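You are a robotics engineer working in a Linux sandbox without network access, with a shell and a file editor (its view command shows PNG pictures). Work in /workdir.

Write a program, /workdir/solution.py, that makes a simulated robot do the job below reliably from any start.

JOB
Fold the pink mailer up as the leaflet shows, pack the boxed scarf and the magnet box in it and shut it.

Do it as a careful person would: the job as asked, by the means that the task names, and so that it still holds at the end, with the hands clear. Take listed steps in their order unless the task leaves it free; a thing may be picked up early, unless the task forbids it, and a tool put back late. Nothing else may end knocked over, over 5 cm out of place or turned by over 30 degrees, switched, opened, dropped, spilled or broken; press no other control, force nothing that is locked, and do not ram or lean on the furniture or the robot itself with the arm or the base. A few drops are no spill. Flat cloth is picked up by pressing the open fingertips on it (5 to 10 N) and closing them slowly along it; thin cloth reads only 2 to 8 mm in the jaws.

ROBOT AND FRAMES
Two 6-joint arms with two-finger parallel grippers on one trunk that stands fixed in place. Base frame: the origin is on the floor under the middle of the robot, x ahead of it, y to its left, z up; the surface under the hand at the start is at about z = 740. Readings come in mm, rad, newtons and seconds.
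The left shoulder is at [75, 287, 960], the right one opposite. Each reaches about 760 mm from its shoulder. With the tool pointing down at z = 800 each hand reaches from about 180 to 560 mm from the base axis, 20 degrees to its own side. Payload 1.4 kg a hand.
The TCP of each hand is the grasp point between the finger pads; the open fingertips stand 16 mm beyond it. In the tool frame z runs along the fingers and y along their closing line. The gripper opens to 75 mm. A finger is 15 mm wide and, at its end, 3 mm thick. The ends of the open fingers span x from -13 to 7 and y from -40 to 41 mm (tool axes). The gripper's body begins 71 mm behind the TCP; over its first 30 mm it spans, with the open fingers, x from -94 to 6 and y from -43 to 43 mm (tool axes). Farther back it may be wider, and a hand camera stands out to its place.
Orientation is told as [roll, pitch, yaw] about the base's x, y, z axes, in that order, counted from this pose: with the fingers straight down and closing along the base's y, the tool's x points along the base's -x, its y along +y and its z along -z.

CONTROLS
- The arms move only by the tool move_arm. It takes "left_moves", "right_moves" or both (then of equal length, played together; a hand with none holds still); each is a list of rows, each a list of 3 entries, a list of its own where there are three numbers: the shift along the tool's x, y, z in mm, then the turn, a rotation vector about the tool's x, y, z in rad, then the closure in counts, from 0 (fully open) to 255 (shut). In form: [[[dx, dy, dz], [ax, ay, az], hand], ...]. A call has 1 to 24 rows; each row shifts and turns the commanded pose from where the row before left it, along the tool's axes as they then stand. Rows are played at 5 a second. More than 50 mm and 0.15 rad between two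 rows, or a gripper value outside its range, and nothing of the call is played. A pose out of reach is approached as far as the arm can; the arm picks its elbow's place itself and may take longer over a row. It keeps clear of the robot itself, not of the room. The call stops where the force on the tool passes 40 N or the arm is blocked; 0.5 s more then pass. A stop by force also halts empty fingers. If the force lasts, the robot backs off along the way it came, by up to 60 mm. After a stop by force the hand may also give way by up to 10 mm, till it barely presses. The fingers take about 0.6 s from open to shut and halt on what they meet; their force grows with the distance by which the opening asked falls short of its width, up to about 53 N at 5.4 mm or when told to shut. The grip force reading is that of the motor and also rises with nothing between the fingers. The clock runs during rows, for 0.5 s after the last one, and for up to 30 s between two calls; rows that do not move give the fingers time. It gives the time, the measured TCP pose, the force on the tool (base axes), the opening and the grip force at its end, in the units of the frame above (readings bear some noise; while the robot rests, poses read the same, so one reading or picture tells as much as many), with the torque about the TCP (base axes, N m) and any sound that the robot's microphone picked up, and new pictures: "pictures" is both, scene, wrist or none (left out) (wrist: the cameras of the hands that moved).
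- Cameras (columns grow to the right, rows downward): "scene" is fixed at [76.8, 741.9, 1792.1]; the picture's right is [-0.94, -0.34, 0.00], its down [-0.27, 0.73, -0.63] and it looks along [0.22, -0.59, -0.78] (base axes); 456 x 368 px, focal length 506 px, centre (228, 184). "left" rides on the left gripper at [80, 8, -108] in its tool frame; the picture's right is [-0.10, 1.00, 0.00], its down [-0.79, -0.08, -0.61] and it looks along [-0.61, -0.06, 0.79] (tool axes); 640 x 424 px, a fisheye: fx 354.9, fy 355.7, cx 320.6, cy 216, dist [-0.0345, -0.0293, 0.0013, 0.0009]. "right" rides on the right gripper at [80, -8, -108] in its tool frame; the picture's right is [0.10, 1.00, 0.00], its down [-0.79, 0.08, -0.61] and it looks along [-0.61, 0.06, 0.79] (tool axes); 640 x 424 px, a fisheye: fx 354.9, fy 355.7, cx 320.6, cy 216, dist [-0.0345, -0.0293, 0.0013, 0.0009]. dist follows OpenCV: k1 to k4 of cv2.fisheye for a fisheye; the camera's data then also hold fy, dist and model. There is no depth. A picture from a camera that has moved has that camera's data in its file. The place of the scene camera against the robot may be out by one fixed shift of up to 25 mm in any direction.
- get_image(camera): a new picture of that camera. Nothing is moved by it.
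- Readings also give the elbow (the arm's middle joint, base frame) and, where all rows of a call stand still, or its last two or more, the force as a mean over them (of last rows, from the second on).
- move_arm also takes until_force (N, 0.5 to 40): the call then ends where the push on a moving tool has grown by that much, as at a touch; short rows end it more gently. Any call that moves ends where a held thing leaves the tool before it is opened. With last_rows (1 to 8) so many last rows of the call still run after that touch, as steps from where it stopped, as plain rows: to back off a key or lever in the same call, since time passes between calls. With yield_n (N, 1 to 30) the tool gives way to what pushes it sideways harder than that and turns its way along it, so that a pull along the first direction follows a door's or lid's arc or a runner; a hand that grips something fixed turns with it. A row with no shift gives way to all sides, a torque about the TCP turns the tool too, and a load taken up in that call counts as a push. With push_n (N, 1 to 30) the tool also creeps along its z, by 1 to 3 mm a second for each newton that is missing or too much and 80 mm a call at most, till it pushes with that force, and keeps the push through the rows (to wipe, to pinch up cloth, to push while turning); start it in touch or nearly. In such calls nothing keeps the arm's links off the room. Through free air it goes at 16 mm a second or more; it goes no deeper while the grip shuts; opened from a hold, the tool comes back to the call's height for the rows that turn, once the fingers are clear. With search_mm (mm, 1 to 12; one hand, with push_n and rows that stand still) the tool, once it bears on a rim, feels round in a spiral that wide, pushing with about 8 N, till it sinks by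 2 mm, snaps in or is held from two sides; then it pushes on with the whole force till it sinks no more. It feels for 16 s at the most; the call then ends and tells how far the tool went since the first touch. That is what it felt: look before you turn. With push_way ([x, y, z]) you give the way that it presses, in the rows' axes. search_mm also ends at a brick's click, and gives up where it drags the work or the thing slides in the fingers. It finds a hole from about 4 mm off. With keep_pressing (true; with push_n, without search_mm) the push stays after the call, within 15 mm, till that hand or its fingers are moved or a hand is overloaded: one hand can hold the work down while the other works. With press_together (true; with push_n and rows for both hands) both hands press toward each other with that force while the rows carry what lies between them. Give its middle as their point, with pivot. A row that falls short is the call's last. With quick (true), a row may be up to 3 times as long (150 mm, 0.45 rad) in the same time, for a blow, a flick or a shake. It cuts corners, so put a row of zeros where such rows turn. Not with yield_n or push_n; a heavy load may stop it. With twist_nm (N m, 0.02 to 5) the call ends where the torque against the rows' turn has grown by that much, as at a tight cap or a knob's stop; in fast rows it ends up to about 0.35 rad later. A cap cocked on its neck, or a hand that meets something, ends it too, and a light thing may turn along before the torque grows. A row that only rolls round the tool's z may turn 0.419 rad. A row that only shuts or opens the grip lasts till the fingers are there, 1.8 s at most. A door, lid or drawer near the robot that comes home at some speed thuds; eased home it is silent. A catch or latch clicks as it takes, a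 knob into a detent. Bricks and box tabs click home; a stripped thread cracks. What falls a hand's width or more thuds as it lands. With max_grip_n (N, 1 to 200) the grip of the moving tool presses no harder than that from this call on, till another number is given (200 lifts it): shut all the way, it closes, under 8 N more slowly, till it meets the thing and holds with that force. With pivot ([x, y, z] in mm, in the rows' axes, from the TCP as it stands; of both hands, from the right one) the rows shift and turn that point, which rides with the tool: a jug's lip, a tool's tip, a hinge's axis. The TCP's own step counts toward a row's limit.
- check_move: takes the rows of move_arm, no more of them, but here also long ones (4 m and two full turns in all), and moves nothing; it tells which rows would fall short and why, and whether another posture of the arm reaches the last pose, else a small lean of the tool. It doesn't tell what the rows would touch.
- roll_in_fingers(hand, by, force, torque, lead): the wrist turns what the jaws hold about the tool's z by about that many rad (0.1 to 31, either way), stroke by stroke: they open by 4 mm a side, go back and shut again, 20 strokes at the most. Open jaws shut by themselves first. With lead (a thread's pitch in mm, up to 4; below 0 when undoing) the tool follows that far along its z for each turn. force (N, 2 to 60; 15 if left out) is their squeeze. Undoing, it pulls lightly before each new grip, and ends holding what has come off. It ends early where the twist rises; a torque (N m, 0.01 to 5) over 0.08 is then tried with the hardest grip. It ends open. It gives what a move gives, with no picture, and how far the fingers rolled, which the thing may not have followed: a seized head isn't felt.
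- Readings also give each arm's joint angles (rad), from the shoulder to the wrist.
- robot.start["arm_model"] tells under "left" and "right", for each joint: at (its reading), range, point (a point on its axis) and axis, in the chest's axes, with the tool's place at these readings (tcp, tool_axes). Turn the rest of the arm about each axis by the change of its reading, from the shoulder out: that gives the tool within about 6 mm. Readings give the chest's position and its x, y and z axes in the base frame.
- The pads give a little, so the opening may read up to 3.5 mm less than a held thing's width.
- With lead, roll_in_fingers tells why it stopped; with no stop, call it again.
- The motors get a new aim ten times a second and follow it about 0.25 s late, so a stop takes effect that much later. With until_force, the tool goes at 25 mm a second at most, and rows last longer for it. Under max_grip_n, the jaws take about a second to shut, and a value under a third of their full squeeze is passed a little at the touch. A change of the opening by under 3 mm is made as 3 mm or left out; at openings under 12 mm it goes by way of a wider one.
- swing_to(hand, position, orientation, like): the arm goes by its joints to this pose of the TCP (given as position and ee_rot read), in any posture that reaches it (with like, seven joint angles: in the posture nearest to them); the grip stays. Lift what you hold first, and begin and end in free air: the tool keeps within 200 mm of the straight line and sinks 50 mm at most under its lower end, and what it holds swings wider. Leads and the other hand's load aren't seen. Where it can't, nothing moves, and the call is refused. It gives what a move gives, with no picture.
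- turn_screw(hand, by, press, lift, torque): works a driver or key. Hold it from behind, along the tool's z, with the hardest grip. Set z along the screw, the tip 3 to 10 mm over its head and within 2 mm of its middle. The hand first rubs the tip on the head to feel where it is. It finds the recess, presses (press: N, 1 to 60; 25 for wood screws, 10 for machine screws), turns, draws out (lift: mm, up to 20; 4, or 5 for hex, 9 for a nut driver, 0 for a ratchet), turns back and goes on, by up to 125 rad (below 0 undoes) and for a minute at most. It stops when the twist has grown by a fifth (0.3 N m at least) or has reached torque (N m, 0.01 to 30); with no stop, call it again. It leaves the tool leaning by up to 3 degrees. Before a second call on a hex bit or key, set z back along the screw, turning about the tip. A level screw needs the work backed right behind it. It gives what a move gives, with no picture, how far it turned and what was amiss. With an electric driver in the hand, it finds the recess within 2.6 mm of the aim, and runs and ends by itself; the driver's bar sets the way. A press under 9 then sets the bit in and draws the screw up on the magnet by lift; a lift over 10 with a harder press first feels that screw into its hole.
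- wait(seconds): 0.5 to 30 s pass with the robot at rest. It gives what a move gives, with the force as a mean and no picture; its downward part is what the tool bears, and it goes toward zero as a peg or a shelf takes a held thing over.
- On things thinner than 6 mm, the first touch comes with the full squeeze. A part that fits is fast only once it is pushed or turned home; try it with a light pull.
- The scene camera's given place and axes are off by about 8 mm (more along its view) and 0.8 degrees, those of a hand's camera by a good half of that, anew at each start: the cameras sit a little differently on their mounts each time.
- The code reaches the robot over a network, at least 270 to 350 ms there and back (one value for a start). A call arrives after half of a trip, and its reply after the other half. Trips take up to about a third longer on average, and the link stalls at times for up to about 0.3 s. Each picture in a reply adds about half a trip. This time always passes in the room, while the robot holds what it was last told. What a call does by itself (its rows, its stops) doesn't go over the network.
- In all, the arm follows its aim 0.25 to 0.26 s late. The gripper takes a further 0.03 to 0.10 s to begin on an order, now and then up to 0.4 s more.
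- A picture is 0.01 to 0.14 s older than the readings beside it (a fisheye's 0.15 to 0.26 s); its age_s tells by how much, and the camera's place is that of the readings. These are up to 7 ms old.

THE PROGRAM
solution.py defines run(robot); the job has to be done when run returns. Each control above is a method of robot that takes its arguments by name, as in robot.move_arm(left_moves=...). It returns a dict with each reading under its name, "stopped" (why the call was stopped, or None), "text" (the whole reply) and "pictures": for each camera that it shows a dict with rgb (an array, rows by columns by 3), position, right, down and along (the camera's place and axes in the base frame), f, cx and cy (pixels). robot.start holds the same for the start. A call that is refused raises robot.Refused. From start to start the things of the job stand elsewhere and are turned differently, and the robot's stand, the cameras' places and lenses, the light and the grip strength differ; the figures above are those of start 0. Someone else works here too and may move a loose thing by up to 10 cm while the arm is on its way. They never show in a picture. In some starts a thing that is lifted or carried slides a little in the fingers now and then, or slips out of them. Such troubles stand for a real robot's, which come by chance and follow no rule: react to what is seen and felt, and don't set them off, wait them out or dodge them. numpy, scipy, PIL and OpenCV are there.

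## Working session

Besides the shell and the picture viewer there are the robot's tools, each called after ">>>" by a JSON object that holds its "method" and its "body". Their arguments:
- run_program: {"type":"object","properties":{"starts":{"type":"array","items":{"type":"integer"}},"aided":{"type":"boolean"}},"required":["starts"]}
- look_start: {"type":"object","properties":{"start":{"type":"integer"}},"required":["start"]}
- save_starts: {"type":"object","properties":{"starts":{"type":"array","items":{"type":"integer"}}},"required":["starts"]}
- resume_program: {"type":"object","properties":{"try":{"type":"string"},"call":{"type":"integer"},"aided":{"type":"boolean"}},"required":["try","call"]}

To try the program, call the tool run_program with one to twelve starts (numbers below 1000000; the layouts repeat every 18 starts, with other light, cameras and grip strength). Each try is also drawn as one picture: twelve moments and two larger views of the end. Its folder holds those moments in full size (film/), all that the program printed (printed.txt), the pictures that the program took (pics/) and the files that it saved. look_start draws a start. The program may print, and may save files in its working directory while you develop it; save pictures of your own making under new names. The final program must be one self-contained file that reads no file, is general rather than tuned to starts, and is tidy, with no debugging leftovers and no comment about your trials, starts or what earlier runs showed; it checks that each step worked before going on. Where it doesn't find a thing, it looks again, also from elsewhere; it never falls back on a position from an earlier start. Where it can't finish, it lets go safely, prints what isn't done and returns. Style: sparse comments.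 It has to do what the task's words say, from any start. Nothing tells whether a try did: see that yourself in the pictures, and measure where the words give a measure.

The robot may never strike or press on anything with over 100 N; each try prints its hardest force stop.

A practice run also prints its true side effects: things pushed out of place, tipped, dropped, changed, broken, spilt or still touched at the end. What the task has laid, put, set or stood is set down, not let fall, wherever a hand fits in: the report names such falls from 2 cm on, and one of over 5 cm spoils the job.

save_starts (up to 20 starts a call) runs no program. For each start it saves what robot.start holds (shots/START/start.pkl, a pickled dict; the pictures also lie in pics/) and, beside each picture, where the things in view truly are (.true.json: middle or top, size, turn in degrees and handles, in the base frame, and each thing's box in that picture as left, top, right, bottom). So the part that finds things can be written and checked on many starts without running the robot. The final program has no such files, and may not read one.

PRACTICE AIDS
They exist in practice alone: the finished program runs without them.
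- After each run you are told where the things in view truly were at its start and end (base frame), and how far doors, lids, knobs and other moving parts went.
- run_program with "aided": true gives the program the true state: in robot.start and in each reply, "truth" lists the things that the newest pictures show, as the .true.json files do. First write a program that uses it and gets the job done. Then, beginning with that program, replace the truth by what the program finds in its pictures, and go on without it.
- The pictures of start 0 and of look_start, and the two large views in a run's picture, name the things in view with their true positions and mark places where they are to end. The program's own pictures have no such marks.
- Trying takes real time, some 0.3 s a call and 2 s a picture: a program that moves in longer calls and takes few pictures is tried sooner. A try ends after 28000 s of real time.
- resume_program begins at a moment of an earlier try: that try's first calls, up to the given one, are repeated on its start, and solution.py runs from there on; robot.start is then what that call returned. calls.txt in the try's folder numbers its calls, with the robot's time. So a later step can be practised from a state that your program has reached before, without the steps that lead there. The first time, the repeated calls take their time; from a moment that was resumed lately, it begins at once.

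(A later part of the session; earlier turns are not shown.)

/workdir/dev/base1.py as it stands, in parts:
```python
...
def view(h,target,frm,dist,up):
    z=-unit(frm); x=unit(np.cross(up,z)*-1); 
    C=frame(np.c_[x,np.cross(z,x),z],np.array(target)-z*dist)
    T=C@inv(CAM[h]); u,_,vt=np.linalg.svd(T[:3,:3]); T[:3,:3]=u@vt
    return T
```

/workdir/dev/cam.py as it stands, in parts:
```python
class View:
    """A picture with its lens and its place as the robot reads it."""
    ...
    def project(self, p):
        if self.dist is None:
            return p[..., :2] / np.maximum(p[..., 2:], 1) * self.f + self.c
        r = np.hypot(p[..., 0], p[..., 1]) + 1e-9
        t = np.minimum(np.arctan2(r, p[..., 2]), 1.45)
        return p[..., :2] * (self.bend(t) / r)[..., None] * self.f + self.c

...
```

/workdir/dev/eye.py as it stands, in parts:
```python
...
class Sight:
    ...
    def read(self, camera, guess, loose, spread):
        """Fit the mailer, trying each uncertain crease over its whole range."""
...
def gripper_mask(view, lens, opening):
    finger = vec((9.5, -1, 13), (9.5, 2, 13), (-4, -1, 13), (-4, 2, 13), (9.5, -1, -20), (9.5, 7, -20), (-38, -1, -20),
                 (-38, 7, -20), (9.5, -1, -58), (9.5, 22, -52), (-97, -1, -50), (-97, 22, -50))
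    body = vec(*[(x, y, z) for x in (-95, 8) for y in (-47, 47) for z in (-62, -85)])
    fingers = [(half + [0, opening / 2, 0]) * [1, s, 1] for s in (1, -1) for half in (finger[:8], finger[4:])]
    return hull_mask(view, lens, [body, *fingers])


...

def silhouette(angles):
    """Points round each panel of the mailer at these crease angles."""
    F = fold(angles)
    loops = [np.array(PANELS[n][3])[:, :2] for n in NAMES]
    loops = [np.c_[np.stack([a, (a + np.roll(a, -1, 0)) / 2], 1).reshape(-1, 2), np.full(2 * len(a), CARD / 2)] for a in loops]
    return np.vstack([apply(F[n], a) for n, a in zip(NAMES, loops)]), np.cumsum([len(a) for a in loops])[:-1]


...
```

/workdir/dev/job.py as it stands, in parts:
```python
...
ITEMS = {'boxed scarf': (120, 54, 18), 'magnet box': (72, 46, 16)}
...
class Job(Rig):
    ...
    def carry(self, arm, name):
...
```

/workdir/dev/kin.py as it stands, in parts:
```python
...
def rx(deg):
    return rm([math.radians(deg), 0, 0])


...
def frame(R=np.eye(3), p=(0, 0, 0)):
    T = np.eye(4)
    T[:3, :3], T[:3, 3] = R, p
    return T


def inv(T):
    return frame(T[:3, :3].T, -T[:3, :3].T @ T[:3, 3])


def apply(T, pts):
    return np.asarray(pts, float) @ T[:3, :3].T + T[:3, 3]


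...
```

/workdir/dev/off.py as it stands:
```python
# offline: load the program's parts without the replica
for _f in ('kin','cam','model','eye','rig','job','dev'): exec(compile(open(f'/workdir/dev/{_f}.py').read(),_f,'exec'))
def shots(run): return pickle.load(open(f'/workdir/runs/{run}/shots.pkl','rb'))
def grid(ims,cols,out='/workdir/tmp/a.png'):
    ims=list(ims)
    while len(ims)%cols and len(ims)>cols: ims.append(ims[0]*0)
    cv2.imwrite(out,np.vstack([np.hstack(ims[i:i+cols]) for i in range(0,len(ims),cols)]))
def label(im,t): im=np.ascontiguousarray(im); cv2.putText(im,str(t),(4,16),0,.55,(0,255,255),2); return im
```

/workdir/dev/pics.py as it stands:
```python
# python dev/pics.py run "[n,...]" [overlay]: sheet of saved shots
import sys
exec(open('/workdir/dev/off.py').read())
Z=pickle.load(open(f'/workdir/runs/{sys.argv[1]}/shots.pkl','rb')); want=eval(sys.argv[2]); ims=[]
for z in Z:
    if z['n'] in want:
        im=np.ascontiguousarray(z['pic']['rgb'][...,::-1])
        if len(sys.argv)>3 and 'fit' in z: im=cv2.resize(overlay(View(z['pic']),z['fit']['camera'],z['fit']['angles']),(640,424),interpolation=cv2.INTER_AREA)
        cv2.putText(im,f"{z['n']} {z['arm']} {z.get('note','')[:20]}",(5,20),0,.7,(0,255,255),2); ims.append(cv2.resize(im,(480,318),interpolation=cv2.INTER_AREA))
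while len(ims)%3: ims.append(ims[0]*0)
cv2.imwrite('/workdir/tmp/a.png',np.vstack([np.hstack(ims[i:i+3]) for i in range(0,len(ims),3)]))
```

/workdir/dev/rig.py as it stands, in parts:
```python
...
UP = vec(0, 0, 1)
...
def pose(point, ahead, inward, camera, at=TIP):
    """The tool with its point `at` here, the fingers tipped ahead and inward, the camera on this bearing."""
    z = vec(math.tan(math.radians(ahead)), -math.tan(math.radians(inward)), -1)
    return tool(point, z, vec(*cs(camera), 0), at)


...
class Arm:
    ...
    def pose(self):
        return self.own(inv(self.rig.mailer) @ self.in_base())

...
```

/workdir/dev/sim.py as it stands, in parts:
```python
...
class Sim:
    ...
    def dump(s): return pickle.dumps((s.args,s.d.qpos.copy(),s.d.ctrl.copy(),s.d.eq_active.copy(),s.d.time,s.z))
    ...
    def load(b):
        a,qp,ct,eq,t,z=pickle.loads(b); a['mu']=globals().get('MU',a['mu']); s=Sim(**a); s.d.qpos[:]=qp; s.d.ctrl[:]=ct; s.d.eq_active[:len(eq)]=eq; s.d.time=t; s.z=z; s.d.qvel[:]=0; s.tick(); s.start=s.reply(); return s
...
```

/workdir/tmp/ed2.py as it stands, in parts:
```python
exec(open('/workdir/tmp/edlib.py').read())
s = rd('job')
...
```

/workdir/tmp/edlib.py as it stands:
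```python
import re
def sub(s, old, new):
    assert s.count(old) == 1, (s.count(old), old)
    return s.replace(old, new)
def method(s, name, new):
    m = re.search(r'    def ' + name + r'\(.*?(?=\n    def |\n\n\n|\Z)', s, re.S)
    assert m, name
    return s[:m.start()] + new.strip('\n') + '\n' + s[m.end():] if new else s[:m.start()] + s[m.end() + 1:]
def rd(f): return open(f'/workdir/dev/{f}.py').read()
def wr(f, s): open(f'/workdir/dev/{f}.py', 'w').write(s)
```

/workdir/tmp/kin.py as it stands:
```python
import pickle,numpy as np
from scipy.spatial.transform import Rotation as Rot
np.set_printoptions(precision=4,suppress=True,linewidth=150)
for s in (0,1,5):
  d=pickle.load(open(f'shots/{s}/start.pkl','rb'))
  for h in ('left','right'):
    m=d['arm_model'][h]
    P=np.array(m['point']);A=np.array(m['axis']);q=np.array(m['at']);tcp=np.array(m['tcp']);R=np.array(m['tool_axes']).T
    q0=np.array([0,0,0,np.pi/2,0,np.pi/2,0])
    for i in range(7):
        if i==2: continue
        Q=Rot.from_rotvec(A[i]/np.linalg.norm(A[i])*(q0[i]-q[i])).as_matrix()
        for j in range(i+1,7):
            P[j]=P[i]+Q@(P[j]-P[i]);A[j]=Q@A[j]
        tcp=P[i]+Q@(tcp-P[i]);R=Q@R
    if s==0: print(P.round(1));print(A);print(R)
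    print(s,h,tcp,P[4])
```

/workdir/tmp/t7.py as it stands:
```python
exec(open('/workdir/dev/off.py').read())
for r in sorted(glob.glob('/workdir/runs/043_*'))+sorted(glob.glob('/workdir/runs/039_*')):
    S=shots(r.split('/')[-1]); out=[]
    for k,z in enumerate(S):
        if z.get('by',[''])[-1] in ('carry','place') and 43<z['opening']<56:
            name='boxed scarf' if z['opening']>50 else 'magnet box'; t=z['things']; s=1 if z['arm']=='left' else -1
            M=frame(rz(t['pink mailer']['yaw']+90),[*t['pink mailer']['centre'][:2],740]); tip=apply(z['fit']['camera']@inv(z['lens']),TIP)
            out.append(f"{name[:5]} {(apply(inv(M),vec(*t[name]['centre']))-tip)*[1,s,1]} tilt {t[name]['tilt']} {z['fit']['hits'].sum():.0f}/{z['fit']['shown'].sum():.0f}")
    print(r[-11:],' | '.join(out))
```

```bash
cd /workdir && python tmp/t7.py; sed -n '/=== second_side/,$p' runs/043_start24/out.txt | cut -c1-110 | grep -v "^   !" | head -40; grep -n "!" runs/043_start24/out.txt | tail -8 | cut -c1-220
```

```text
043_start20 boxed [1.8 3.3 6.4] tilt 1 44/44 | magne [-3.   1.   3.2] tilt 2 68/74
043_start22 boxed [-0.4  1.3  6.5] tilt 1 56/56 | magne [-2.2 -0.2  4.9] tilt 3 43/45
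043_start23 boxed [-2.6  1.1  3.8] tilt 2 52/56 | magne [-1.5  2.1  5.8] tilt 3 41/45
043_start24 boxed [ 1.7 21.2 -6.7] tilt 4 47/102
043_start25 boxed [-0.6 -0.6  6. ] tilt 2 42/44 | magne [-2.2  1.   4.4] tilt 2 38/49
043_start26 boxed [-0.7  3.5  6.1] tilt 3 68/85 | magne [-2.  -0.8  4.6] tilt 8 42/57
043_start29 boxed [ 0.8 -8.   5.2] tilt 2 18/50 | magne [-1.5  2.3  5.3] tilt 1 61/66
043_start30 boxed [-0.6 -0.8  4.9] tilt 2 52/66 | magne [-0.2 -0.1  6.5] tilt 2 41/49
043_start32 
043_start33 boxed [-0.4 -1.3  5.6] tilt 3 54/58 | magne [ 0.2 -0.   5.7] tilt 1 41/44
043_start34 boxed [-0.2  1.4  5.2] tilt 1 32/32 | magne [ 4.5  8.4 12. ] tilt 1 38/40
043_start35 boxed [-1.4 -2.   5.2] tilt 1 54/60 | magne [0.5 1.4 4.6] tilt 2 42/44
/039_start0 boxed [-1.4  0.9  5.1] tilt 6 43/69 | magne [-0.8  2.1  6.5] tilt 5 56/66 | boxed [ -2.1  -7.7 -69.9] tilt 0 58/73
/039_start1 boxed [-1.8 -1.1  6.5] tilt 5 35/49 | magne [-0.4  2.6  5.7] tilt 4 50/54 | boxed [ -1.2  -0.5 -62. ] tilt 0 48/50
039_start10 boxed [-1.1  1.7  6.3] tilt 16 64/90 | magne [-1.8  1.2  6.3] tilt 3 53/63 | boxed [  8.8  -3.5 -65.1] tilt 0 59/72
039_start12 
039_start13 boxed [0.4 0.3 6. ] tilt 4 35/58 | magne [-0.   0.1  6.8] tilt 4 53/68 | boxed [ -1.1  -3.  -64.5] tilt 0 54/57
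039_start16 
/039_start2 boxed [-0.1 -0.2  9. ] tilt 4 46/68
/039_start3 boxed [-1.3 -1.9  6.6] tilt 4 40/64 | magne [-0.1  0.7  6.5] tilt 5 42/66 | boxed [  4.6   0.4 -64.1] tilt 0 48/50
/039_start7 boxed [-5.9 29.2 -1.1] tilt 16 46/110
/039_start9 boxed [0.2 8.3 3.8] tilt 5 27/64 | magne [-21.    0.2   2.5] tilt 5 20/70 | boxed [ 14.3 -13.6 -51.3] tilt 0 72/82
=== second_side call 336 t 679 fearR90 front90 outerR90 topR93 innerR86 bearR90 fearL90 back89 outerL90 topL90
 340 l look 220/248 WRONG bearL80/90 topR87/93 innerR93/86 tip [-37.   89.3  81.7] moved [-1.3  5.5 -2. ] fear
 345 l wall held tip [-31.1  84.   46.7] o 8.8 g 53 F [-1.0, 0.3, 2.0] fearR90 front90 outerR90 topR93 innerR8
 353 l look 222/284 WRONG fearL82/90 bearL80/90 topR86/93 innerR92/86 tip [ -1.4 186.9 123.3] moved [-4.2 -3.9
 356 l find boxed scarf [ 43.9 345.2  21. ] 68 true [ 45.  345.3   9. ] 68 tilt 0
 358 l find boxed scarf [ 45.8 348.6  16.4] 68 true [ 45.  345.3   9. ] 68 tilt 0
 360 l find boxed scarf [ 46.6 346.2  15.3] 68 true [ 45.  345.3   9. ] 68 tilt 0
 365 l gripped tip [ 46.9 346.1   1.3] o 54.6 g 30 F [1.3, 0.4, 2.8] fearR90 front90 outerR90 topR93 innerR86 
 369 l look 47/102 WRONG topR86/93 innerR92/86 bearL80/90 fearL82/90 tip [ 7.6  0.6 89.7] moved [ 3.5  3.7 -1.
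 373 l down tip [ 3.1  2.  28.9] o 52.5 g 29 F [1.0, -1.0, 3.4] fearR90 front90 outerR90 topR93 innerR86 bearR
 378 l look 101/150 WRONG topR87/93 innerR92/86 tip [  0.2  -5.7 107.9] moved [ 0.1 -1.  -0.6] fearR90 front90
 379 l find boxed scarf NONE true [ 3.8 23.9 41. ] 90 tilt 30
 383 l find boxed scarf NONE true [ 3.8 23.9 41. ] 90 tilt 30
 386 r find boxed scarf NONE true [ 3.8 23.9 41. ] 90 tilt 30
 389 l find boxed scarf NONE true [ 3.8 23.9 41. ] 90 tilt 30
 392 r find boxed scarf NONE true [ 3.8 23.9 41. ] 90 tilt 30
 395 l find boxed scarf NONE true [ 3.8 23.9 41. ] 90 tilt 30
 398 r find boxed scarf NONE true [ 3.8 23.9 41. ] 90 tilt 30
 401 l find boxed scarf NONE true [ 3.8 23.9 41. ] 90 tilt 30
 404 r find boxed scarf NONE true [ 3.8 23.9 41. ] 90 tilt 30
=== RAISED Trouble('the boxed scarf is nowhere to be seen') ['pack_scarf', 'pack', 'pick', 'search']
Trying to pack the boxed scarf: the boxed scarf is nowhere to be seen
=== WITHDRAW 405 fearR90 front90 outerR90 topR93 innerR86 bearR90 fearL90 back89 outerL90 topL88 bearL90 wingR
 413 r look 236/326 WRONG innerR95/86 fearR100/90 fearL82/90 bearL80/90 tip [  1.  188.3 115.2] moved [-0.6 -2
 416 l look 268/344 WRONG topL93/88 innerL97/92 bearL81/90 fearL96/90 tip [  2.5 186.5 123.9] moved [ 1.8 -6.2
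 419 l look 60/138 NOTFOUND WRONG topL93/88 front110/90 innerL97/92 tip [ -1.7  -6.9 111.4] moved [0. 0. 0.] f
 420 l find boxed scarf NONE true [ 3.8 23.9 41. ] 90 tilt 30
 424 l find boxed scarf NONE true [ 3.8 23.9 41. ] 90 tilt 30
 427 r find boxed scarf NONE true [ 3.8 23.9 41. ] 90 tilt 30
 430 l find boxed scarf NONE true [ 3.8 23.9 41. ] 90 tilt 30
 433 r find boxed scarf NONE true [ 3.8 23.9 41. ] 90 tilt 30
 436 l find boxed scarf NONE true [ 3.8 23.9 41. ] 90 tilt 30
 439 r find boxed scarf NONE true [ 3.8 23.9 41. ] 90 tilt 30
 442 l find boxed scarf NONE true [ 3.8 23.9 41. ] 90 tilt 30
 445 r find boxed scarf NONE true [ 3.8 23.9 41. ] 90 tilt 30
=== RAISED Trouble('the boxed scarf is nowhere to be seen') ['pack_scarf', 'pack', 'pick', 'search']
Trying to pack the boxed scarf: the boxed scarf is nowhere to be seen
=== WITHDRAW 446 fearR90 front90 outerR90 topR93 innerR86 bearR90 fearL90 back89 outerL90 topL88 bearL90 wingR
 454 r look 236/339 WRONG innerR93/86 fearR101/90 topL93/88 fearL97/90 innerL98/92 bearL81/90 tip [  0.8 187.2
 457 l look 262/338 WRONG innerL98/92 bearL81/90 fearL101/90 tip [  2.5 190.1 121.9] moved [ 1.1 -2.6  0.4] fe
28:   ! 82 stopped in row 4 (right hand): the force on the tool passed its limit at 40 N (the readings are from after the stop); the commanded pose is now the measured one
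38:   ! 106 stopped in row 4 (left hand): the force on the tool passed its limit at 40 N (the readings are from after the stop); the commanded pose is now the measured one
80:   ! 240 stopped in row 9 (left hand): the held thing left the tool; the commanded pose is now the measured one
84:   ! 245 heard: click, click
114:   ! 311 heard: click, click
```

```bash
cd /workdir && cat > tmp/c1.py <<'EOF'
exec(open('/workdir/dev/off.py').read())
C=[]
for r in sorted(glob.glob('/workdir/runs/043_*'))+sorted(glob.glob('/workdir/runs/039_*')):
    S=shots(r.split('/')[-1])
    for k,z in enumerate(S):
        if z.get('by',[''])[-1] in ('carry','place') and 43<z['opening']<56:
            name='boxed scarf' if z['opening']>50 else 'magnet box'; t=z['things']
            if t[name]['centre'][2]<790: continue
            g=[y for y in S[:k] if y.get('note')=='gripped']
            C.append(dict(z,run=r.split('/')[-1],item=name,before=g[-1] if g else None))
pickle.dump(C,open('/workdir/tmp/carry.pkl','wb')); print(len(C))
want=[('043_start24','b'),('043_start29','b'),('043_start34','m'),('039_start7','b'),('039_start9','b'),('039_start9','m'),('039_start10','b'),('043_start22','b'),('043_start22','m')]
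ims=[label(cv2.resize(z['pic']['rgb'][...,::-1],(480,318),interpolation=cv2.INTER_AREA),z['run']+z['item']) for w in want for z in C if (z['run'],z['item'][0])==w]
grid(ims,3)
print([z for z in C][0]['things']['boxed scarf'])
EOF
python tmp/c1.py
```

```text
35
{'name': 'boxed scarf', 'centre': [414.0, -34.0, 837.0], 'size': [120.0, 54.0, 18.0], 'yaw': -91.0, 'tilt': 1, 'foot_top_z': [827.0, 848.0]}
```

View /workdir/tmp/a.png

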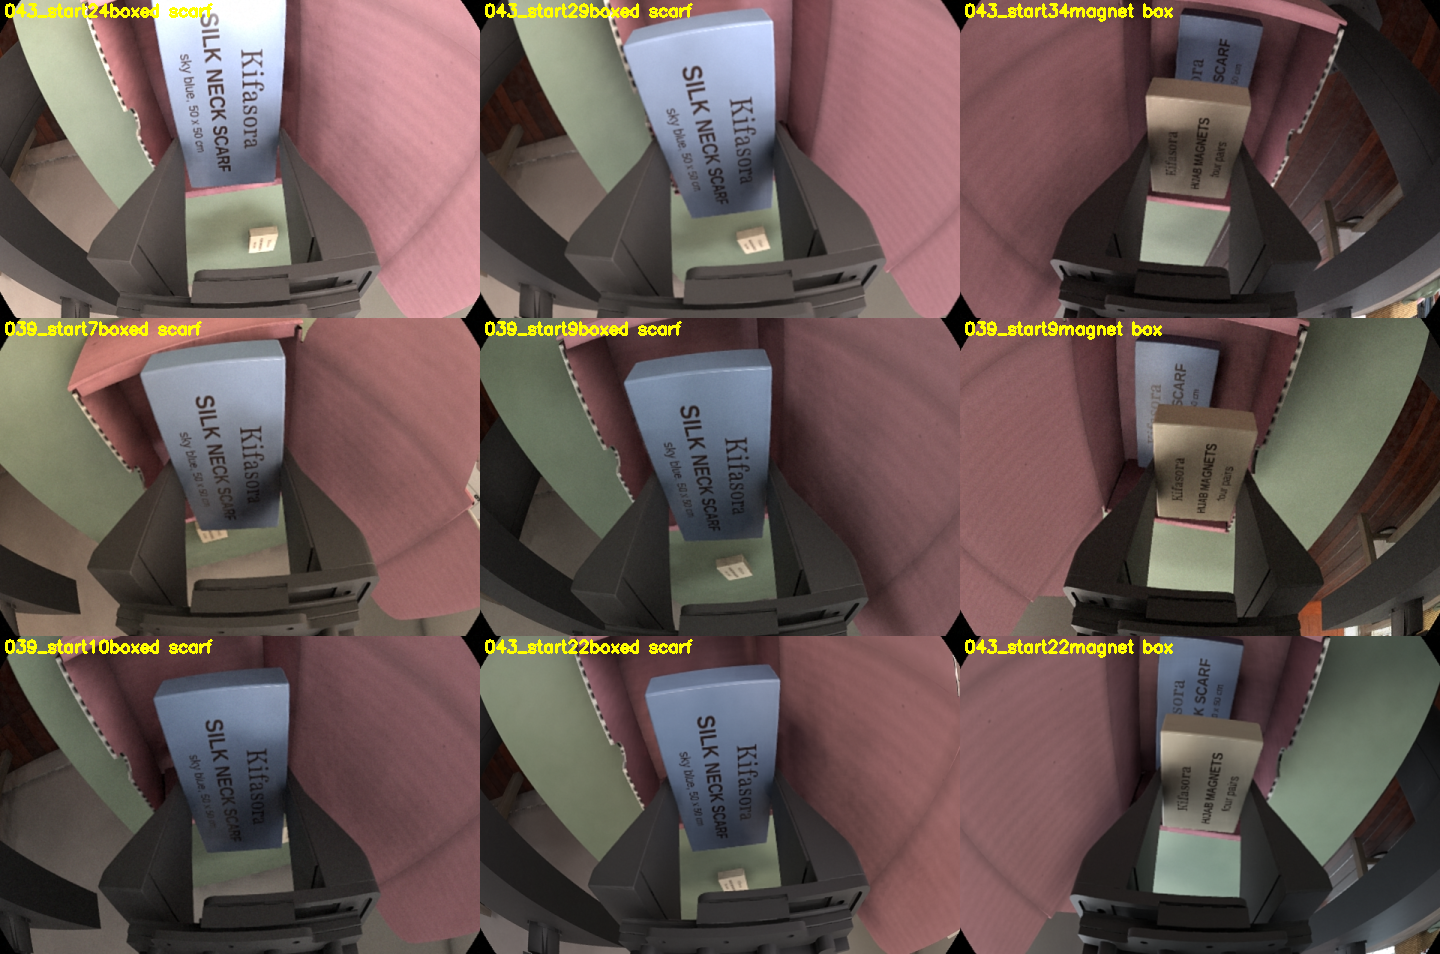

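```bash
cd /workdir && python - <<'EOF'
exec(open('/workdir/tmp/edlib.py').read())
s=rd('eye')
s=sub(s,"def silhouette(angles):",'''def slippage(before, after, lens, hidden, top, size):
    """The move of a held box in its own frame between two pictures, told by the print on its top; None if unclear."""
    def detail(view):
        gray = view.rgb.astype('float32').mean(-1) + 20
        return (cv2.GaussianBlur(gray, (0, 0), 2) / cv2.GaussianBlur(gray, (0, 0), 7) - 1).clip(-.1, .1) * (1 - hidden)

    def plan(image, move, extra):
        x, y = size[1] // 2 - 6, size[0] // 2 - 8 + extra
        P = np.mgrid[-x:x + 1, -y:y + 1, :1][..., 0].transpose(1, 2, 0)
        at = before.project(apply(inv(lens) @ top @ move, P)).astype('float32')
        return cv2.remap(image, at[..., 0], at[..., 1], cv2.INTER_LINEAR)

    pattern, image, best = plan(detail(before), np.eye(4), 0), detail(after), (.45, None)
    for move in [frame(rx(pitch), UP * up) for pitch in range(-36, 37, 3) for up in range(-18, 11, 2)]:
        likeness = cv2.matchTemplate(plan(image, move, 45), pattern, cv2.TM_CCOEFF_NORMED)[0]
        if likeness.max() > best[0]:
            best = likeness.max(), move @ frame(p=(0, likeness.argmax() - 45, 0))
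    print(round(best[0], 2), end=' ')
    return best[1]


def silhouette(angles):''')
wr('eye',s)
EOF
cat > tmp/c2.py <<'EOF'
exec(open('/workdir/dev/off.py').read())
import time
C=pickle.load(open('/workdir/tmp/carry.pkl','rb'))
for z in C:
    if z['before'] is None: continue
    size=ITEMS[z['item']]; v=View(z['pic']); t=time.time()
    m=slippage(View(z['before']['pic']),v,z['lens'],gripper_mask(v,z['lens'],z['opening']),inv(pose((0,0,4-size[2]),0,12,90)),size)
    print(z['run'],z['item'],None if m is None else (m[:3,3],round(math.degrees(math.asin(m[2,1])))),round(time.time()-t,2))
EOF
python tmp/c2.py; sed -n 1,40p dev/kin.py
```

```text
0.95 043_start20 boxed scarf (array([0., 0., 0.]), 0) 0.36
0.79 043_start20 magnet box (array([0., 0., 0.]), 0) 0.26
0.94 043_start22 boxed scarf (array([0., 0., 0.]), 0) 0.38
0.96 043_start22 magnet box (array([0., 0., 0.]), 0) 0.28
0.95 043_start23 boxed scarf (array([0., 0., 0.]), 0) 0.38
0.94 043_start23 magnet box (array([0., 0., 0.]), 0) 0.28
0.61 043_start24 boxed scarf (array([  0. ,  21. , -14.9]), 3) 0.39
0.92 043_start25 boxed scarf (array([0., 0., 0.]), 0) 0.38
0.93 043_start25 magnet box (array([0., 0., 0.]), 0) 0.28
0.97 043_start26 boxed scarf (array([0., 0., 0.]), 0) 0.38
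0.97 043_start26 magnet box (array([0., 0., 0.]), 0) 0.28
0.96 043_start29 boxed scarf (array([0., 0., 0.]), 0) 0.39
0.89 043_start29 magnet box (array([0., 0., 0.]), 0) 0.28
0.95 043_start30 boxed scarf (array([0., 0., 0.]), 0) 0.39
0.94 043_start30 magnet box (array([0., 0., 0.]), 0) 0.28
0.95 043_start33 boxed scarf (array([0., 0., 0.]), 0) 0.37
0.89 043_start33 magnet box (array([0., 0., 0.]), 0) 0.26
0.98 043_start34 boxed scarf (array([0., 0., 0.]), 0) 0.36
0.91 043_start34 magnet box (array([0., 0., 0.]), 0) 0.26
0.97 043_start35 boxed scarf (array([0., 0., 0.]), 0) 0.36
0.95 043_start35 magnet box (array([0., 0., 0.]), 0) 0.26
0.97 039_start0 boxed scarf (array([0., 0., 0.]), 0) 0.37
0.96 039_start0 magnet box (array([0., 0., 0.]), 0) 0.27
0.97 039_start1 boxed scarf (array([0., 0., 0.]), 0) 0.38
0.95 039_start1 magnet box (array([0., 0., 0.]), 0) 0.28
0.93 039_start10 boxed scarf (array([0., 0., 0.]), 0) 0.38
0.94 039_start10 magnet box (array([0., 0., 0.]), 0) 0.27
0.98 039_start13 boxed scarf (array([0., 0., 0.]), 0) 0.38
0.91 039_start13 magnet box (array([0., 0., 0.]), 0) 0.27
0.96 039_start2 boxed scarf (array([0., 0., 0.]), 0) 0.38
0.95 039_start3 boxed scarf (array([0., 0., 0.]), 0) 0.37
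0.91 039_start3 magnet box (array([0., 0., 0.]), 0) 0.27
0.85 039_start7 boxed scarf (array([0., 0., 0.]), 0) 0.37
0.95 039_start9 boxed scarf (array([0., 0., 0.]), 0) 0.37
0.95 039_start9 magnet box (array([0., 0., 0.]), 0) 0.27
import math
import re
import numpy as np
import cv2
from scipy.optimize import least_squares
from scipy.spatial.transform import Rotation as Rot

R0 = np.diag([-1.0, 1.0, -1.0])
SIDE = {'left': 1, 'right': -1}
LIMITS = np.array([[-2.583, 3.019], [-1.536, 2.059], [0.035, 3.054],
                   [-1.536, 1.536], [0.035, 3.107], [-2.059, 2.059]])
FORE, FORE_UP = math.hypot(245, 60), math.atan2(60, 245)


def vec(*a):
    return np.array(a, float)


def unit(v):
    return np.asarray(v, float) / np.linalg.norm(v)


def rm(v):
    return cv2.Rodrigues(np.asarray(v, float))[0]


def rv(R):
    return Rot.from_matrix(R).as_rotvec()


def rx(deg):
    return rm([math.radians(deg), 0, 0])


def ry(deg):
    return rm([0, math.radians(deg), 0])


def rz(deg):
    return rm([0, 0, math.radians(deg)])
```

```bash
cd /workdir && cat tmp/l.sh; sh tmp/l.sh 043_start29 pack_magnets | cut -c1-200 | head -90
```

```text
# l.sh run from to : compact, without side-wall angles
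sed -n "/=== $2/,/=== ${3:-zzz}/p" runs/$1/out.txt | sed 's/\.0\b//g; s/ tilt 0//; s/ moved \[[^]]*\]//; s/\(outer\|top\|inner\|fear\|bear\)[LR]-\?[0-9\/]* //g; s/  */ /g; s/\[ /[/g; s/front\(89\|90\) //; s/front/F/; s/back/B/; s/wing/w/g; s/tuck\([0-9-]\)/t\1/g; s/, /,/g; s/ est \[/ e[/; s/; the commanded.*//; s/(the readings.*//; s/the force on the tool passed its limit//' | cut -c1-${W:-170}
=== pack_magnets call 481 t 945 B89 lid-17
 485 r look 180/200 WRONG tip [-38.1 88.2 83.6] B89 lid-17 M [383,-59] -1 e[380. -46.] -1
 490 r wall held tip [-30.3 86.8 45. ] o 8.8 g 54 F [0.4,1.8,1.3] B89 lid-17 M [380,-59] 1
 495 l look 183/256 WRONG tip [3.1 207.8 120.4] B89 lid-17 M [407,-18] 1 tilt 10 e[372. -17.] 5
 497 l look 100/136 WRONG tip [79.7 150.1 158.5] B89 lid-17 M [408,-17] 1 tilt 10 e[371. -15.] 3
 500 l clamped tip [62.5 110.7 124.4] o 2.4 g 29 F [4.9,-0.5,-0.7] B89 lid-5 M [410,-16] 1 tilt 10
 502 l w tip [30.7 102.1 126.2] o 2.4 g 30 F [0.7,8.4,-5.1] B89 wL77 lid-10 M [403,-3] 5 tilt 12
 506 l look 71/226 NOTFOUND WRONG wL0/40 lid-3/-12 tip [17.2 133.8 167. ] B91 wL40 lid-12 M [411,-5] 1 tilt 12 e[371. -15.] 3
 508 l look 107/152 WRONG wR-6/1 lid-5/-12 tip [59.2 140.3 154.5] B91 wL40 lid-12 M [412,-5] 1 tilt 12 e[369. -11.] 3
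 511 l clamped tip [39.8 106. 126.5] o 2 g 28 F [-0.7,0.3,0.2] B91 wL44 lid-7 M [413,-7] 0 tilt 12
 513 l w tip [32.1 92.8 129.1] o 2 g 28 F [-0.6,5.4,-2.3] B91 wL81 lid-9 M [410,-5] 2 tilt 13
 517 l look 93/151 WRONG tip [15.1 128.5 190. ] B91 wL43 lid-12 M [413,-6] 0 tilt 13 e[369. -7.] 2
 519 l look 144/158 WRONG tip [45.2 150.1 103.3] B91 wL43 lid-12 M [414,-7] 0 tilt 13 e[375. -8.] 2
 523 l creased 100 tip [53.6 67.1 130. ] o 44.9 g 0 F [-3.4,3.1,-1] B91 wL111 lid-17 M [415,-9] -1 tilt 13
 525 l creased 170 tip [63.5 46.4 130.1] o 8.2 g 2 F [-7.2,4.2,-0.4] B91 wL172 lid-12 M [417,-10] -1 tilt 13
 530 l look 168/224 WRONG tip [0.3 191.7 129.2] B90 wL102 lid-17 M [417,-10] -1 tilt 13 e[373. -10.] 3
 533 l look 67/174 NOTFOUND WRONG tip [-38. 81.8 83.7] B90 wL102 lid-17 M [417,-10] -1 tilt 13 e[373. -10.] 3
 538 l wall held tip [-33.1 84.6 44.7] o 0 g 39 F [0.7,-0.8,1.7] B90 wL102 lid-17 M [417,-10] -1 tilt 13
 543 l look 88/200 NOTFOUND WRONG tip [-38. 89.2 83.4] B90 wL102 lid-17 M [417,-11] -1 tilt 13 e[373. -10.] 3
 548 l wall held tip [-32.6 86.6 45.3] o 0 g 42 F [-0.8,1.1,2.9] B90 wL102 lid-17 M [417,-11] -1 tilt 13
 553 l look 66/206 NOTFOUND WRONG tip [-37.4 90.1 81.5] B90 wL102 lid-17 M [417,-11] -1 tilt 13 e[373. -10.] 3
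 558 l wall held tip [-33.9 85.6 45.6] o 0 g 42 F [0.7,0.9,3.8] B90 wL102 lid-17 M [417,-11] -1 tilt 13
=== RAISED Trouble('a side wall could not be gripped') ['fold_flaps','steady','take_wall']
Trying to fold the ws and the tuck flap: a side wall could not be gripped
=== WITHDRAW 561 B90 wL102 lid-17 M [417,-11] -1 tilt 13
 570 r gap 2.6 4.6 RESYNC
 571 r look 196/270 WRONG tip [-24.5 200.7 124.9] B90 wL102 lid-17 M [413,-11] -1 e[414. -3.] -1
 574 l look 114/303 NOTFOUND WRONG tip [-0.3 195.9 118.1] B90 wL102 lid-17 M [413,-11] -1 e[414. -3.] -1
 576 l look 172/308 WRONG tip [-42.7 231. 179.9] B90 wL102 lid-17 M [413,-11] -1 e[458. -16.] -3
 581 r look 137/200 WRONG lid-25/-17 tip [6.9 100.4 86.3] B90 wL102 lid-17 M [413,-11] -1 e[403. -0.] 0
 586 r wall held tip [-32.3 83.6 48.8] o 8.8 g 54 F [-4,-3,3.5] B90 wL102 lid-17 M [413,-12] -1
 591 l look 253/298 WRONG tip [-44.3 205.1 121.2] B90 wL102 lid-17 M [413,-13] -1 tilt 1 e[423. -10.] -1
 594 l look 216/237 WRONG tip [-42.8 87.1 84.4] B90 wL102 lid-17 M [413,-14] -2 tilt 1 e[424. -9.] -1
 599 l wall held tip [-30.6 86.3 46.3] o 8.8 g 54 F [-0.1,-0.8,2.8] B90 wL102 lid-17 M [413,-14] -2 tilt 1
 604 r look 176/254 WRONG tip [25.4 192.2 113.7] B90 wL102 lid-17 M [413,-14] -2 tilt 1 e[400. -8.] -1
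 606 r look 140/193 WRONG tip [77.3 146.5 152.6] B90 wL102 lid-17 M [413,-14] -2 tilt 1 e[400. -6.] -0
 609 r clamped tip [60.4 105.2 121. ] o 2.4 g 28 F [-0.4,-0.7,-0.5] B90 wR2 wL102 lid-7 M [413,-14] -2 tilt 1
 611 r w tip [30.7 80.2 125.5] o 2.4 g 28 F [-3.4,-3.1,-1.6] B90 wR78 wL102 lid-8 M [412,-16] -2 tilt 1
 615 r look 126/172 WRONG tip [18.6 126.1 163.2] B90 wR40 wL102 lid-12 M [412,-16] -2 tilt 1 e[401. -8.] -0
 617 r look 103/135 WRONG tip [66.7 140.5 129.9] B90 wR40 wL102 lid-12 M [412,-16] -2 tilt 1 e[400. -8.] -1
 621 r creased 100 tip [55.4 66.6 128.5] o 46.6 g 0 F [8.5,-2.4,-1.8] B90 wR107 wL101 lid-16 M [414,-13] -1 tilt 1
 623 r creased 170 tip [65.5 49.7 128. ] o 12.2 g 2 F [-6.6,-3.7,0] B90 wR157 wL101 lid-9 M [418,-8] 0 tilt 1
 628 r look 218/286 WRONG tip [-9.8 194.3 116.4] B90 wR92 wL101 lid-14 M [417,-8] 0 tilt 1 e[401. -2.] 1
 630 r look 70/70 WRONG tip [102.5 91.4 226.7] B90 wR92 wL101 lid-14 M [417,-9] 0 tilt 1 e[400. -1.] 1
 632 r tuck held tip [88.1 44.9 193.4] o 2 g 54 F [-8.7,-2.5,-1.5] B90 wR92 wL101 lid-15 M [417,-9] 0 tilt 1
 634 r tuck tip [50.8 40.6 165.9] o 2 g 54 F [0.7,-3.8,2.7] B91 wR92 wL101 lid-11 t88 M [416,-8] 0
 638 r look 150/192 WRONG tip [10. 85.4 207.8] B91 wR92 wL101 lid-11 t46 M [413,-13] -2 e[401. -0.] 1
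=== fold_flaps call 643 t 1256 B91 wR92 wL101 lid-11 t46
 646 l look 283/334 WRONG tip [-41.7 103.1 80.5] B91 wR92 wL101 lid-11 t46 M [413,-13] -2 e[429. -12.] -2
 654 l ridge tip [-13.4 89.5 60.5] o 6.5 g 2 F [-1.3,7.3,24.2] B91 wR92 wL101 lid-11 t46 M [413,-13] -2
 656 r look 146/168 WRONG tip [95.6 33. 239.5] B91 wR92 wL101 lid-11 t46 M [413,-13] -2 e[406. -8.] -0
 659 r fork -3 82 off [2.8 -0.6 3.1] tip [48. -32.6 184.4] o 42.8 g 0 F [6.5,2.4,4.5] B91 wR92 wL101 lid-2 t80 M [413,-14] -2
 663 r fork 44 90 off [-3.7 -0.1 -0.5] tip [-26.4 -32.1 117.3] o 49.3 g 1 F [-2.9,2.5,2.5] B91 wR92 wL101 lid53 t78 M [414,-14] -2
 667 r fork 49 113 off [-1.2 3. -2.5] tip [-14.7 -29. 97.6] o 49.3 g 1 F [-6.4,-2.9,1.8] B90 wR92 wL101 lid60 t104 M [418,-17] 0
 668 l look 182/239 WRONG tip [-12.2 88.3 62.4] B90 wR92 wL101 lid60 t104 M [418,-17] 0 e[433. -16.] -1
 672 r fork 49 113 off [-3.7 2.6 -1.3] tip [-17.1 -29.4 98.9] o 49.3 g 3 F [-2,1.7,3.9] B88 wR92 wL101 lid60 t116 M [437,-19] 7
 673 l look 184/234 WRONG tip [-11.9 87.2 62.1] B88 wR92 wL101 lid60 t116 M [437,-19] 7 e[447. -20.] 5
 677 r fork 49 113 off [-2.9 -0. -0.7] tip [-16.3 -32. 99.5] o 49.3 g 2 F [-5.1,2.5,4] B88 wR92 wL101 lid59 t116 M [449,-20] 12
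 678 l look 176/228 WRONG tip [-11.8 86.8 62.2] B88 wR92 wL101 lid59 t116 M [449,-20] 12 e[456. -22.] 10
 682 r fork 49 113 off [-1.6 -1.6 0. ] tip [-15. -33.6 100.2] o 49.3 g 2 F [-10.9,-2.9,3.2] B88 wR92 wL101 lid59 t116 M [458,-21] 16
 687 r fork 58 113 off [-2.3 -0.3 -0.9] tip [-17.2 -32.3 86.9] o 52.7 g 2 F [-0.8,0.3,3.9] B88 wR92 wL101 lid65 t116 M [458,-21] 16
 692 r fork 69 106 off [3.9 -1. 2.1] tip [-17.8 -33. 82.3] o 50.7 g 4 F [-8.4,-4.7,8.5] B86 wR92 wL101 lid69 t116 M [459,-22] 16
 694 r lowered tip [-44.7 -4.6 66.8] o 64.6 g 1 F [4.3,4.7,-0.5] B86 wR92 wL101 lid83 t96 M [459,-22] 16
 696 r home tip [-47.4 -3.2 53.9] o 64.6 g 0 F [-2.7,-1.2,15.2] B86 wR92 wL101 lid92 t88 M [459,-22] 16
 703 l gap 1 13.9 RESYNC
 706 r look 194/250 WRONG wL106/101 tip [-7.6 228.9 117.6] B91 wR92 wL101 lid91 t88 M [440,6] 17 e[421. 9.] 18
 707 r gap 2.6 6.9 RESYNC
=== shut call 708 t 1386 B91 wR92 wL101 lid91 t88
```

```bash
cd /workdir && python dev/pics.py 043_start29 "[485,490,495,497,506,530,533,571,576]" ov && python - <<'EOF'
exec(open('/workdir/dev/off.py').read())
for z in shots('043_start29'):
    if z['n'] in (490,495,533,571): print(z['n'],z['things']['pink mailer'],z['things']['boxed scarf'])
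EOF
sed -n 488,496p runs/043_start29/calls.txt | cut -c1-300; ls runs/043_start29 runs/043_start29/film
```

```text
490 {'name': 'pink mailer', 'centre': [380.0, -59.0, 742.0], 'size': [176.0, 108.0, 3.0], 'yaw': -89.0, 'tilt': 0, 'foot_top_z': [740.0, 743.0]} {'name': 'boxed scarf', 'centre': [386.0, -58.0, 752.0], 'size': [120.0, 54.0, 18.0], 'yaw': -89.0, 'tilt': 0, 'foot_top_z': [743.0, 761.0]}
495 {'name': 'pink mailer', 'centre': [407.0, -18.0, 751.0], 'size': [176.0, 108.0, 3.0], 'yaw': -89.0, 'tilt': 10, 'foot_top_z': [740.0, 761.0]} {'name': 'boxed scarf', 'centre': [411.0, -16.0, 762.0], 'size': [120.0, 54.0, 18.0], 'yaw': -90.0, 'tilt': 10, 'foot_top_z': [748.0, 776.0]}
533 {'name': 'pink mailer', 'centre': [417.0, -10.0, 754.0], 'size': [176.0, 108.0, 3.0], 'yaw': -91.0, 'tilt': 13, 'foot_top_z': [740.0, 769.0]} {'name': 'boxed scarf', 'centre': [419.0, -10.0, 766.0], 'size': [120.0, 54.0, 18.0], 'yaw': -91.0, 'tilt': 13, 'foot_top_z': [750.0, 781.0]}
571 {'name': 'pink mailer', 'centre': [413.0, -11.0, 741.0], 'size': [176.0, 108.0, 3.0], 'yaw': -91.0, 'tilt': 0, 'foot_top_z': [740.0, 743.0]} {'name': 'boxed scarf', 'centre': [417.0, -10.0, 752.0], 'size': [120.0, 54.0, 18.0], 'yaw': -91.0, 'tilt': 0, 'foot_top_z': [743.0, 761.0]}
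488 955.1 s move_arm
489 957.0 s move_arm
490 957.4 s get_image
491 959.2 s move_arm
492 960.7 s move_arm
493 962.1 s move_arm
494 964.0 s move_arm
495 964.4 s get_image
496 969.4 s move_arm
runs/043_start29:
calls.txt
film
film.png
out.txt
pics
printed.txt
shots.pkl
solution.py
states.pkl

runs/043_start29/film:
00_0s.png
01_44s.png
02_81s.png
03_144s.png
04_229s.png
05_318s.png
06_499s.png
07_659s.png
08_812s.png
09_1002s.png
10_1170s.png
11_1386s.png
```

View /workdir/tmp/a.png

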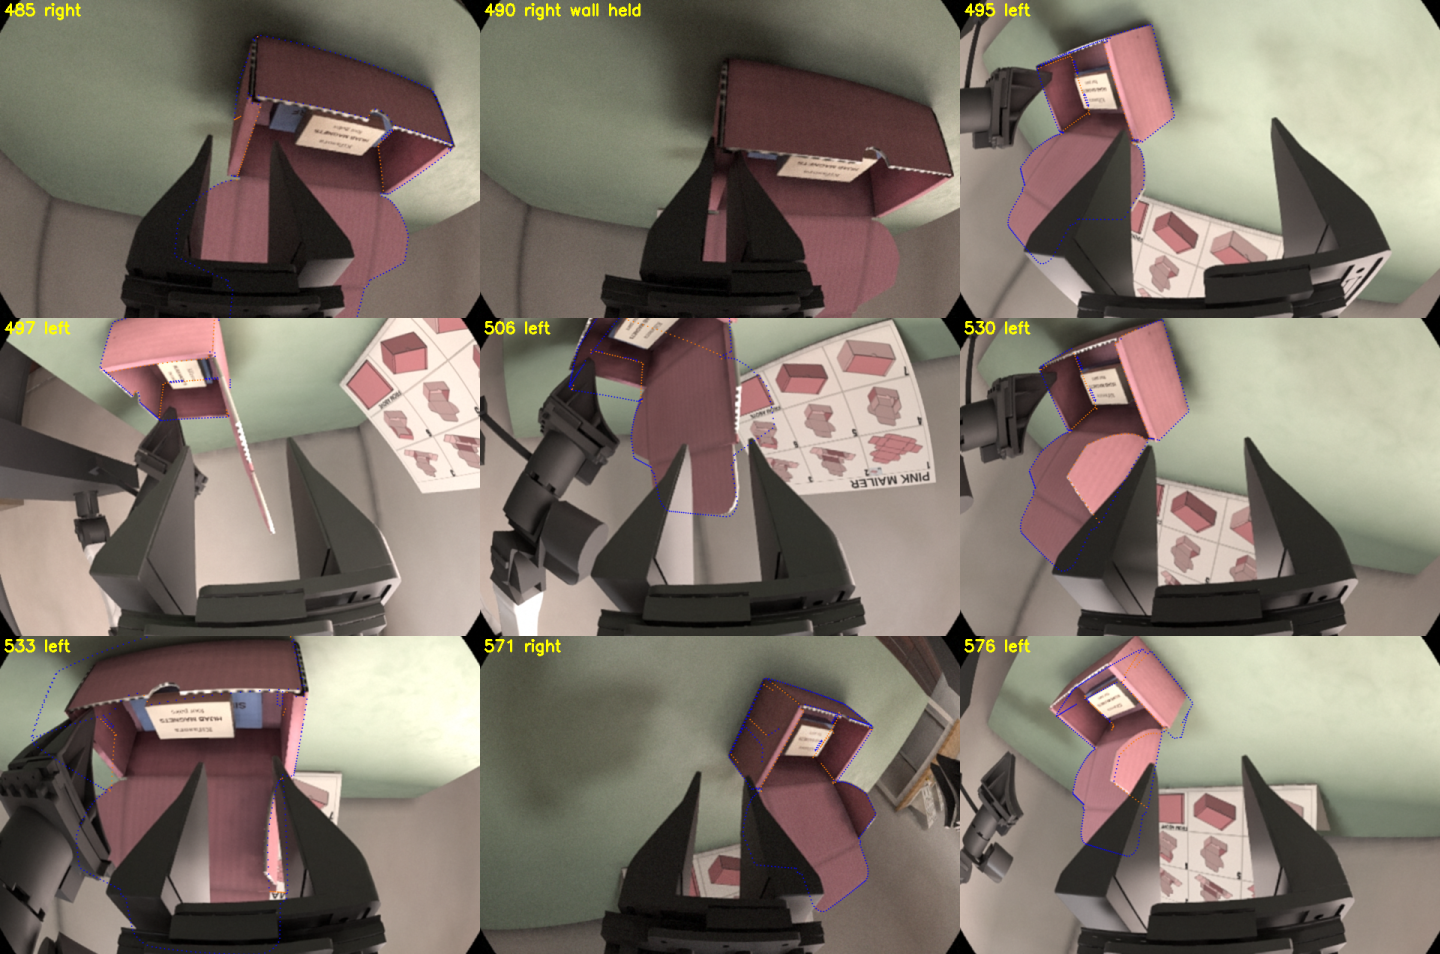

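```bash
cd /workdir && for s in 20 22 23 25 26 30 33 34 35; do echo "-- $s"; W=150 sh tmp/l.sh 043_start$s fold_flaps | grep -E "fork (44|49|69)|home|=== shut" | sed 's/ tip \[[^]]*\]//; s/ F \[[^]]*\]//; s/w[LR][0-9]* //g; s/off \[[^]]*\]//'; done
```

```text
-- 20
 521 r fork 44 90  o 48.2 g 1 B91 lid52 t75 M [396,9] -1
 525 r fork 49 113  o 48.4 g 2 B90 lid59 t106 M [396,8] -1
 530 r fork 49 113  o 48.2 g 1 B90 lid58 t106 M [397,8] -1
 543 r fork 69 106  o 48.2 g 4 B91 lid66 t114 M [397,7] -1
 547 r home o 64.7 g 0 B91 lid92 t88 M [397,7] -1
=== shut call 560 t 1118 B91 lid92 t88
-- 22
 569 r fork 44 90  o 49.1 g 1 B91 lid53 t75 M [400,-5] -2
 573 r fork 49 113  o 49.5 g 2 B90 lid59 t107 M [401,-6] -2
 584 r fork 69 106  o 50 g 2 B90 lid70 t107 M [402,-7] -1
 588 r home o 63.9 g 0 B90 lid92 t88 M [402,-7] -1
=== shut call 601 t 1143 B91 lid92 t88
-- 23
 586 r fork 44 90  o 48.1 g 0 B91 lid45 t88 M [403,4] 0
 590 r fork 49 113  o 48.3 g 1 B90 lid52 t112 M [403,4] 0
 599 r fork 69 106  o 50.2 g 3 B91 lid62 t119 M [404,3] 0
 603 r home o 64.3 g 0 B91 lid92 t88 M [404,3] 0
=== shut call 616 t 1244 B91 lid91 t88
-- 25
 542 r fork 44 90  o 48.1 g 1 B91 lid53 t73 M [399,-7] -2
 546 r fork 49 113  o 48.4 g 2 B90 lid59 t102 M [399,-7] -2
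 549 r fork 49 113  o 48.4 g 2 B90 lid59 t108 M [400,-7] -2
 558 r fork 69 106  o 49 g 2 B90 lid67 t112 M [400,-8] -2
 562 r home o 64.1 g 0 B90 lid92 t88 M [401,-8] -2
=== shut call 575 t 1108 B91 lid92 t88
-- 26
 555 r fork 44 90  o 48.2 g 1 B91 lid51 t80 M [401,2] 1
 559 r fork 49 113  o 48.3 g 2 B90 lid56 t112 M [401,2] 1
 564 r fork 49 113  o 48.2 g 1 B90 lid54 t110 M [401,2] 1
 575 r fork 69 106  o 48.2 g 3 B90 lid66 t110 M [402,1] 1
 579 r home o 63.7 g 0 B90 lid92 t88 M [402,0] 1
=== shut call 591 t 1174 B91 lid92 t88
-- 30
 550 r fork 44 90  o 49.3 g 0 B91 lid49 t81 M [395,3] 1
 553 r fork 49 113  o 49.3 g 1 B91 lid53 t107 M [396,3] 1
 556 r fork 49 113  o 49.3 g 1 B90 lid54 t114 M [396,3] 1
 567 r fork 69 106  o 49.7 g 3 B91 lid58 t124 M [397,2] 1
 571 r home o 64.1 g 0 B91 lid92 t88 M [397,1] 1
=== shut call 584 t 1130 B91 lid91 t88
-- 33
 523 l fork 44 90  o 48 g 1 B91 lid48 t86 M [403,12] 1
 527 l fork 49 113  o 48 g 1 B90 lid55 t113 M [404,13] 1
 538 l fork 69 106  o 49.2 g 3 B90 lid62 t122 M [404,13] 1
 542 l home o 64.8 g 0 B90 lid92 t88 M [404,14] 1
=== shut call 554 t 1104 B91 lid91 t88
-- 34
 580 r fork 44 90  o 48.1 g 1 B91 lid52 t76 M [396,-13] 1
 584 r fork 49 113  o 48.3 g 1 B90 lid61 t96 M [402,-15] 3
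 587 r fork 49 113  o 48.3 g 2 B89 lid58 t118 M [402,-15] 3
 598 r fork 69 106  o 49.9 g 4 B91 lid55 t129 M [403,-16] 3
 602 r home o 65.4 g 1 B91 lid92 t88 M [403,-17] 3
=== shut call 615 t 1143 B91 lid91 t88
-- 35
 552 l fork 44 90  o 48.3 g 1 B91 lid52 t81 M [394,1] 2
 556 l fork 49 113  o 48.6 g 2 B90 lid59 t112 M [394,2] 2
 561 l fork 49 113  o 48.3 g 2 B90 lid56 t111 M [396,3] 2
 574 l fork 69 106  o 48.6 g 4 B90 lid68 t110 M [399,4] 1
 578 l home o 63.8 g 0 B90 lid92 t88 M [399,4] 1
=== shut call 591 t 1149 B91 lid92 t88
```

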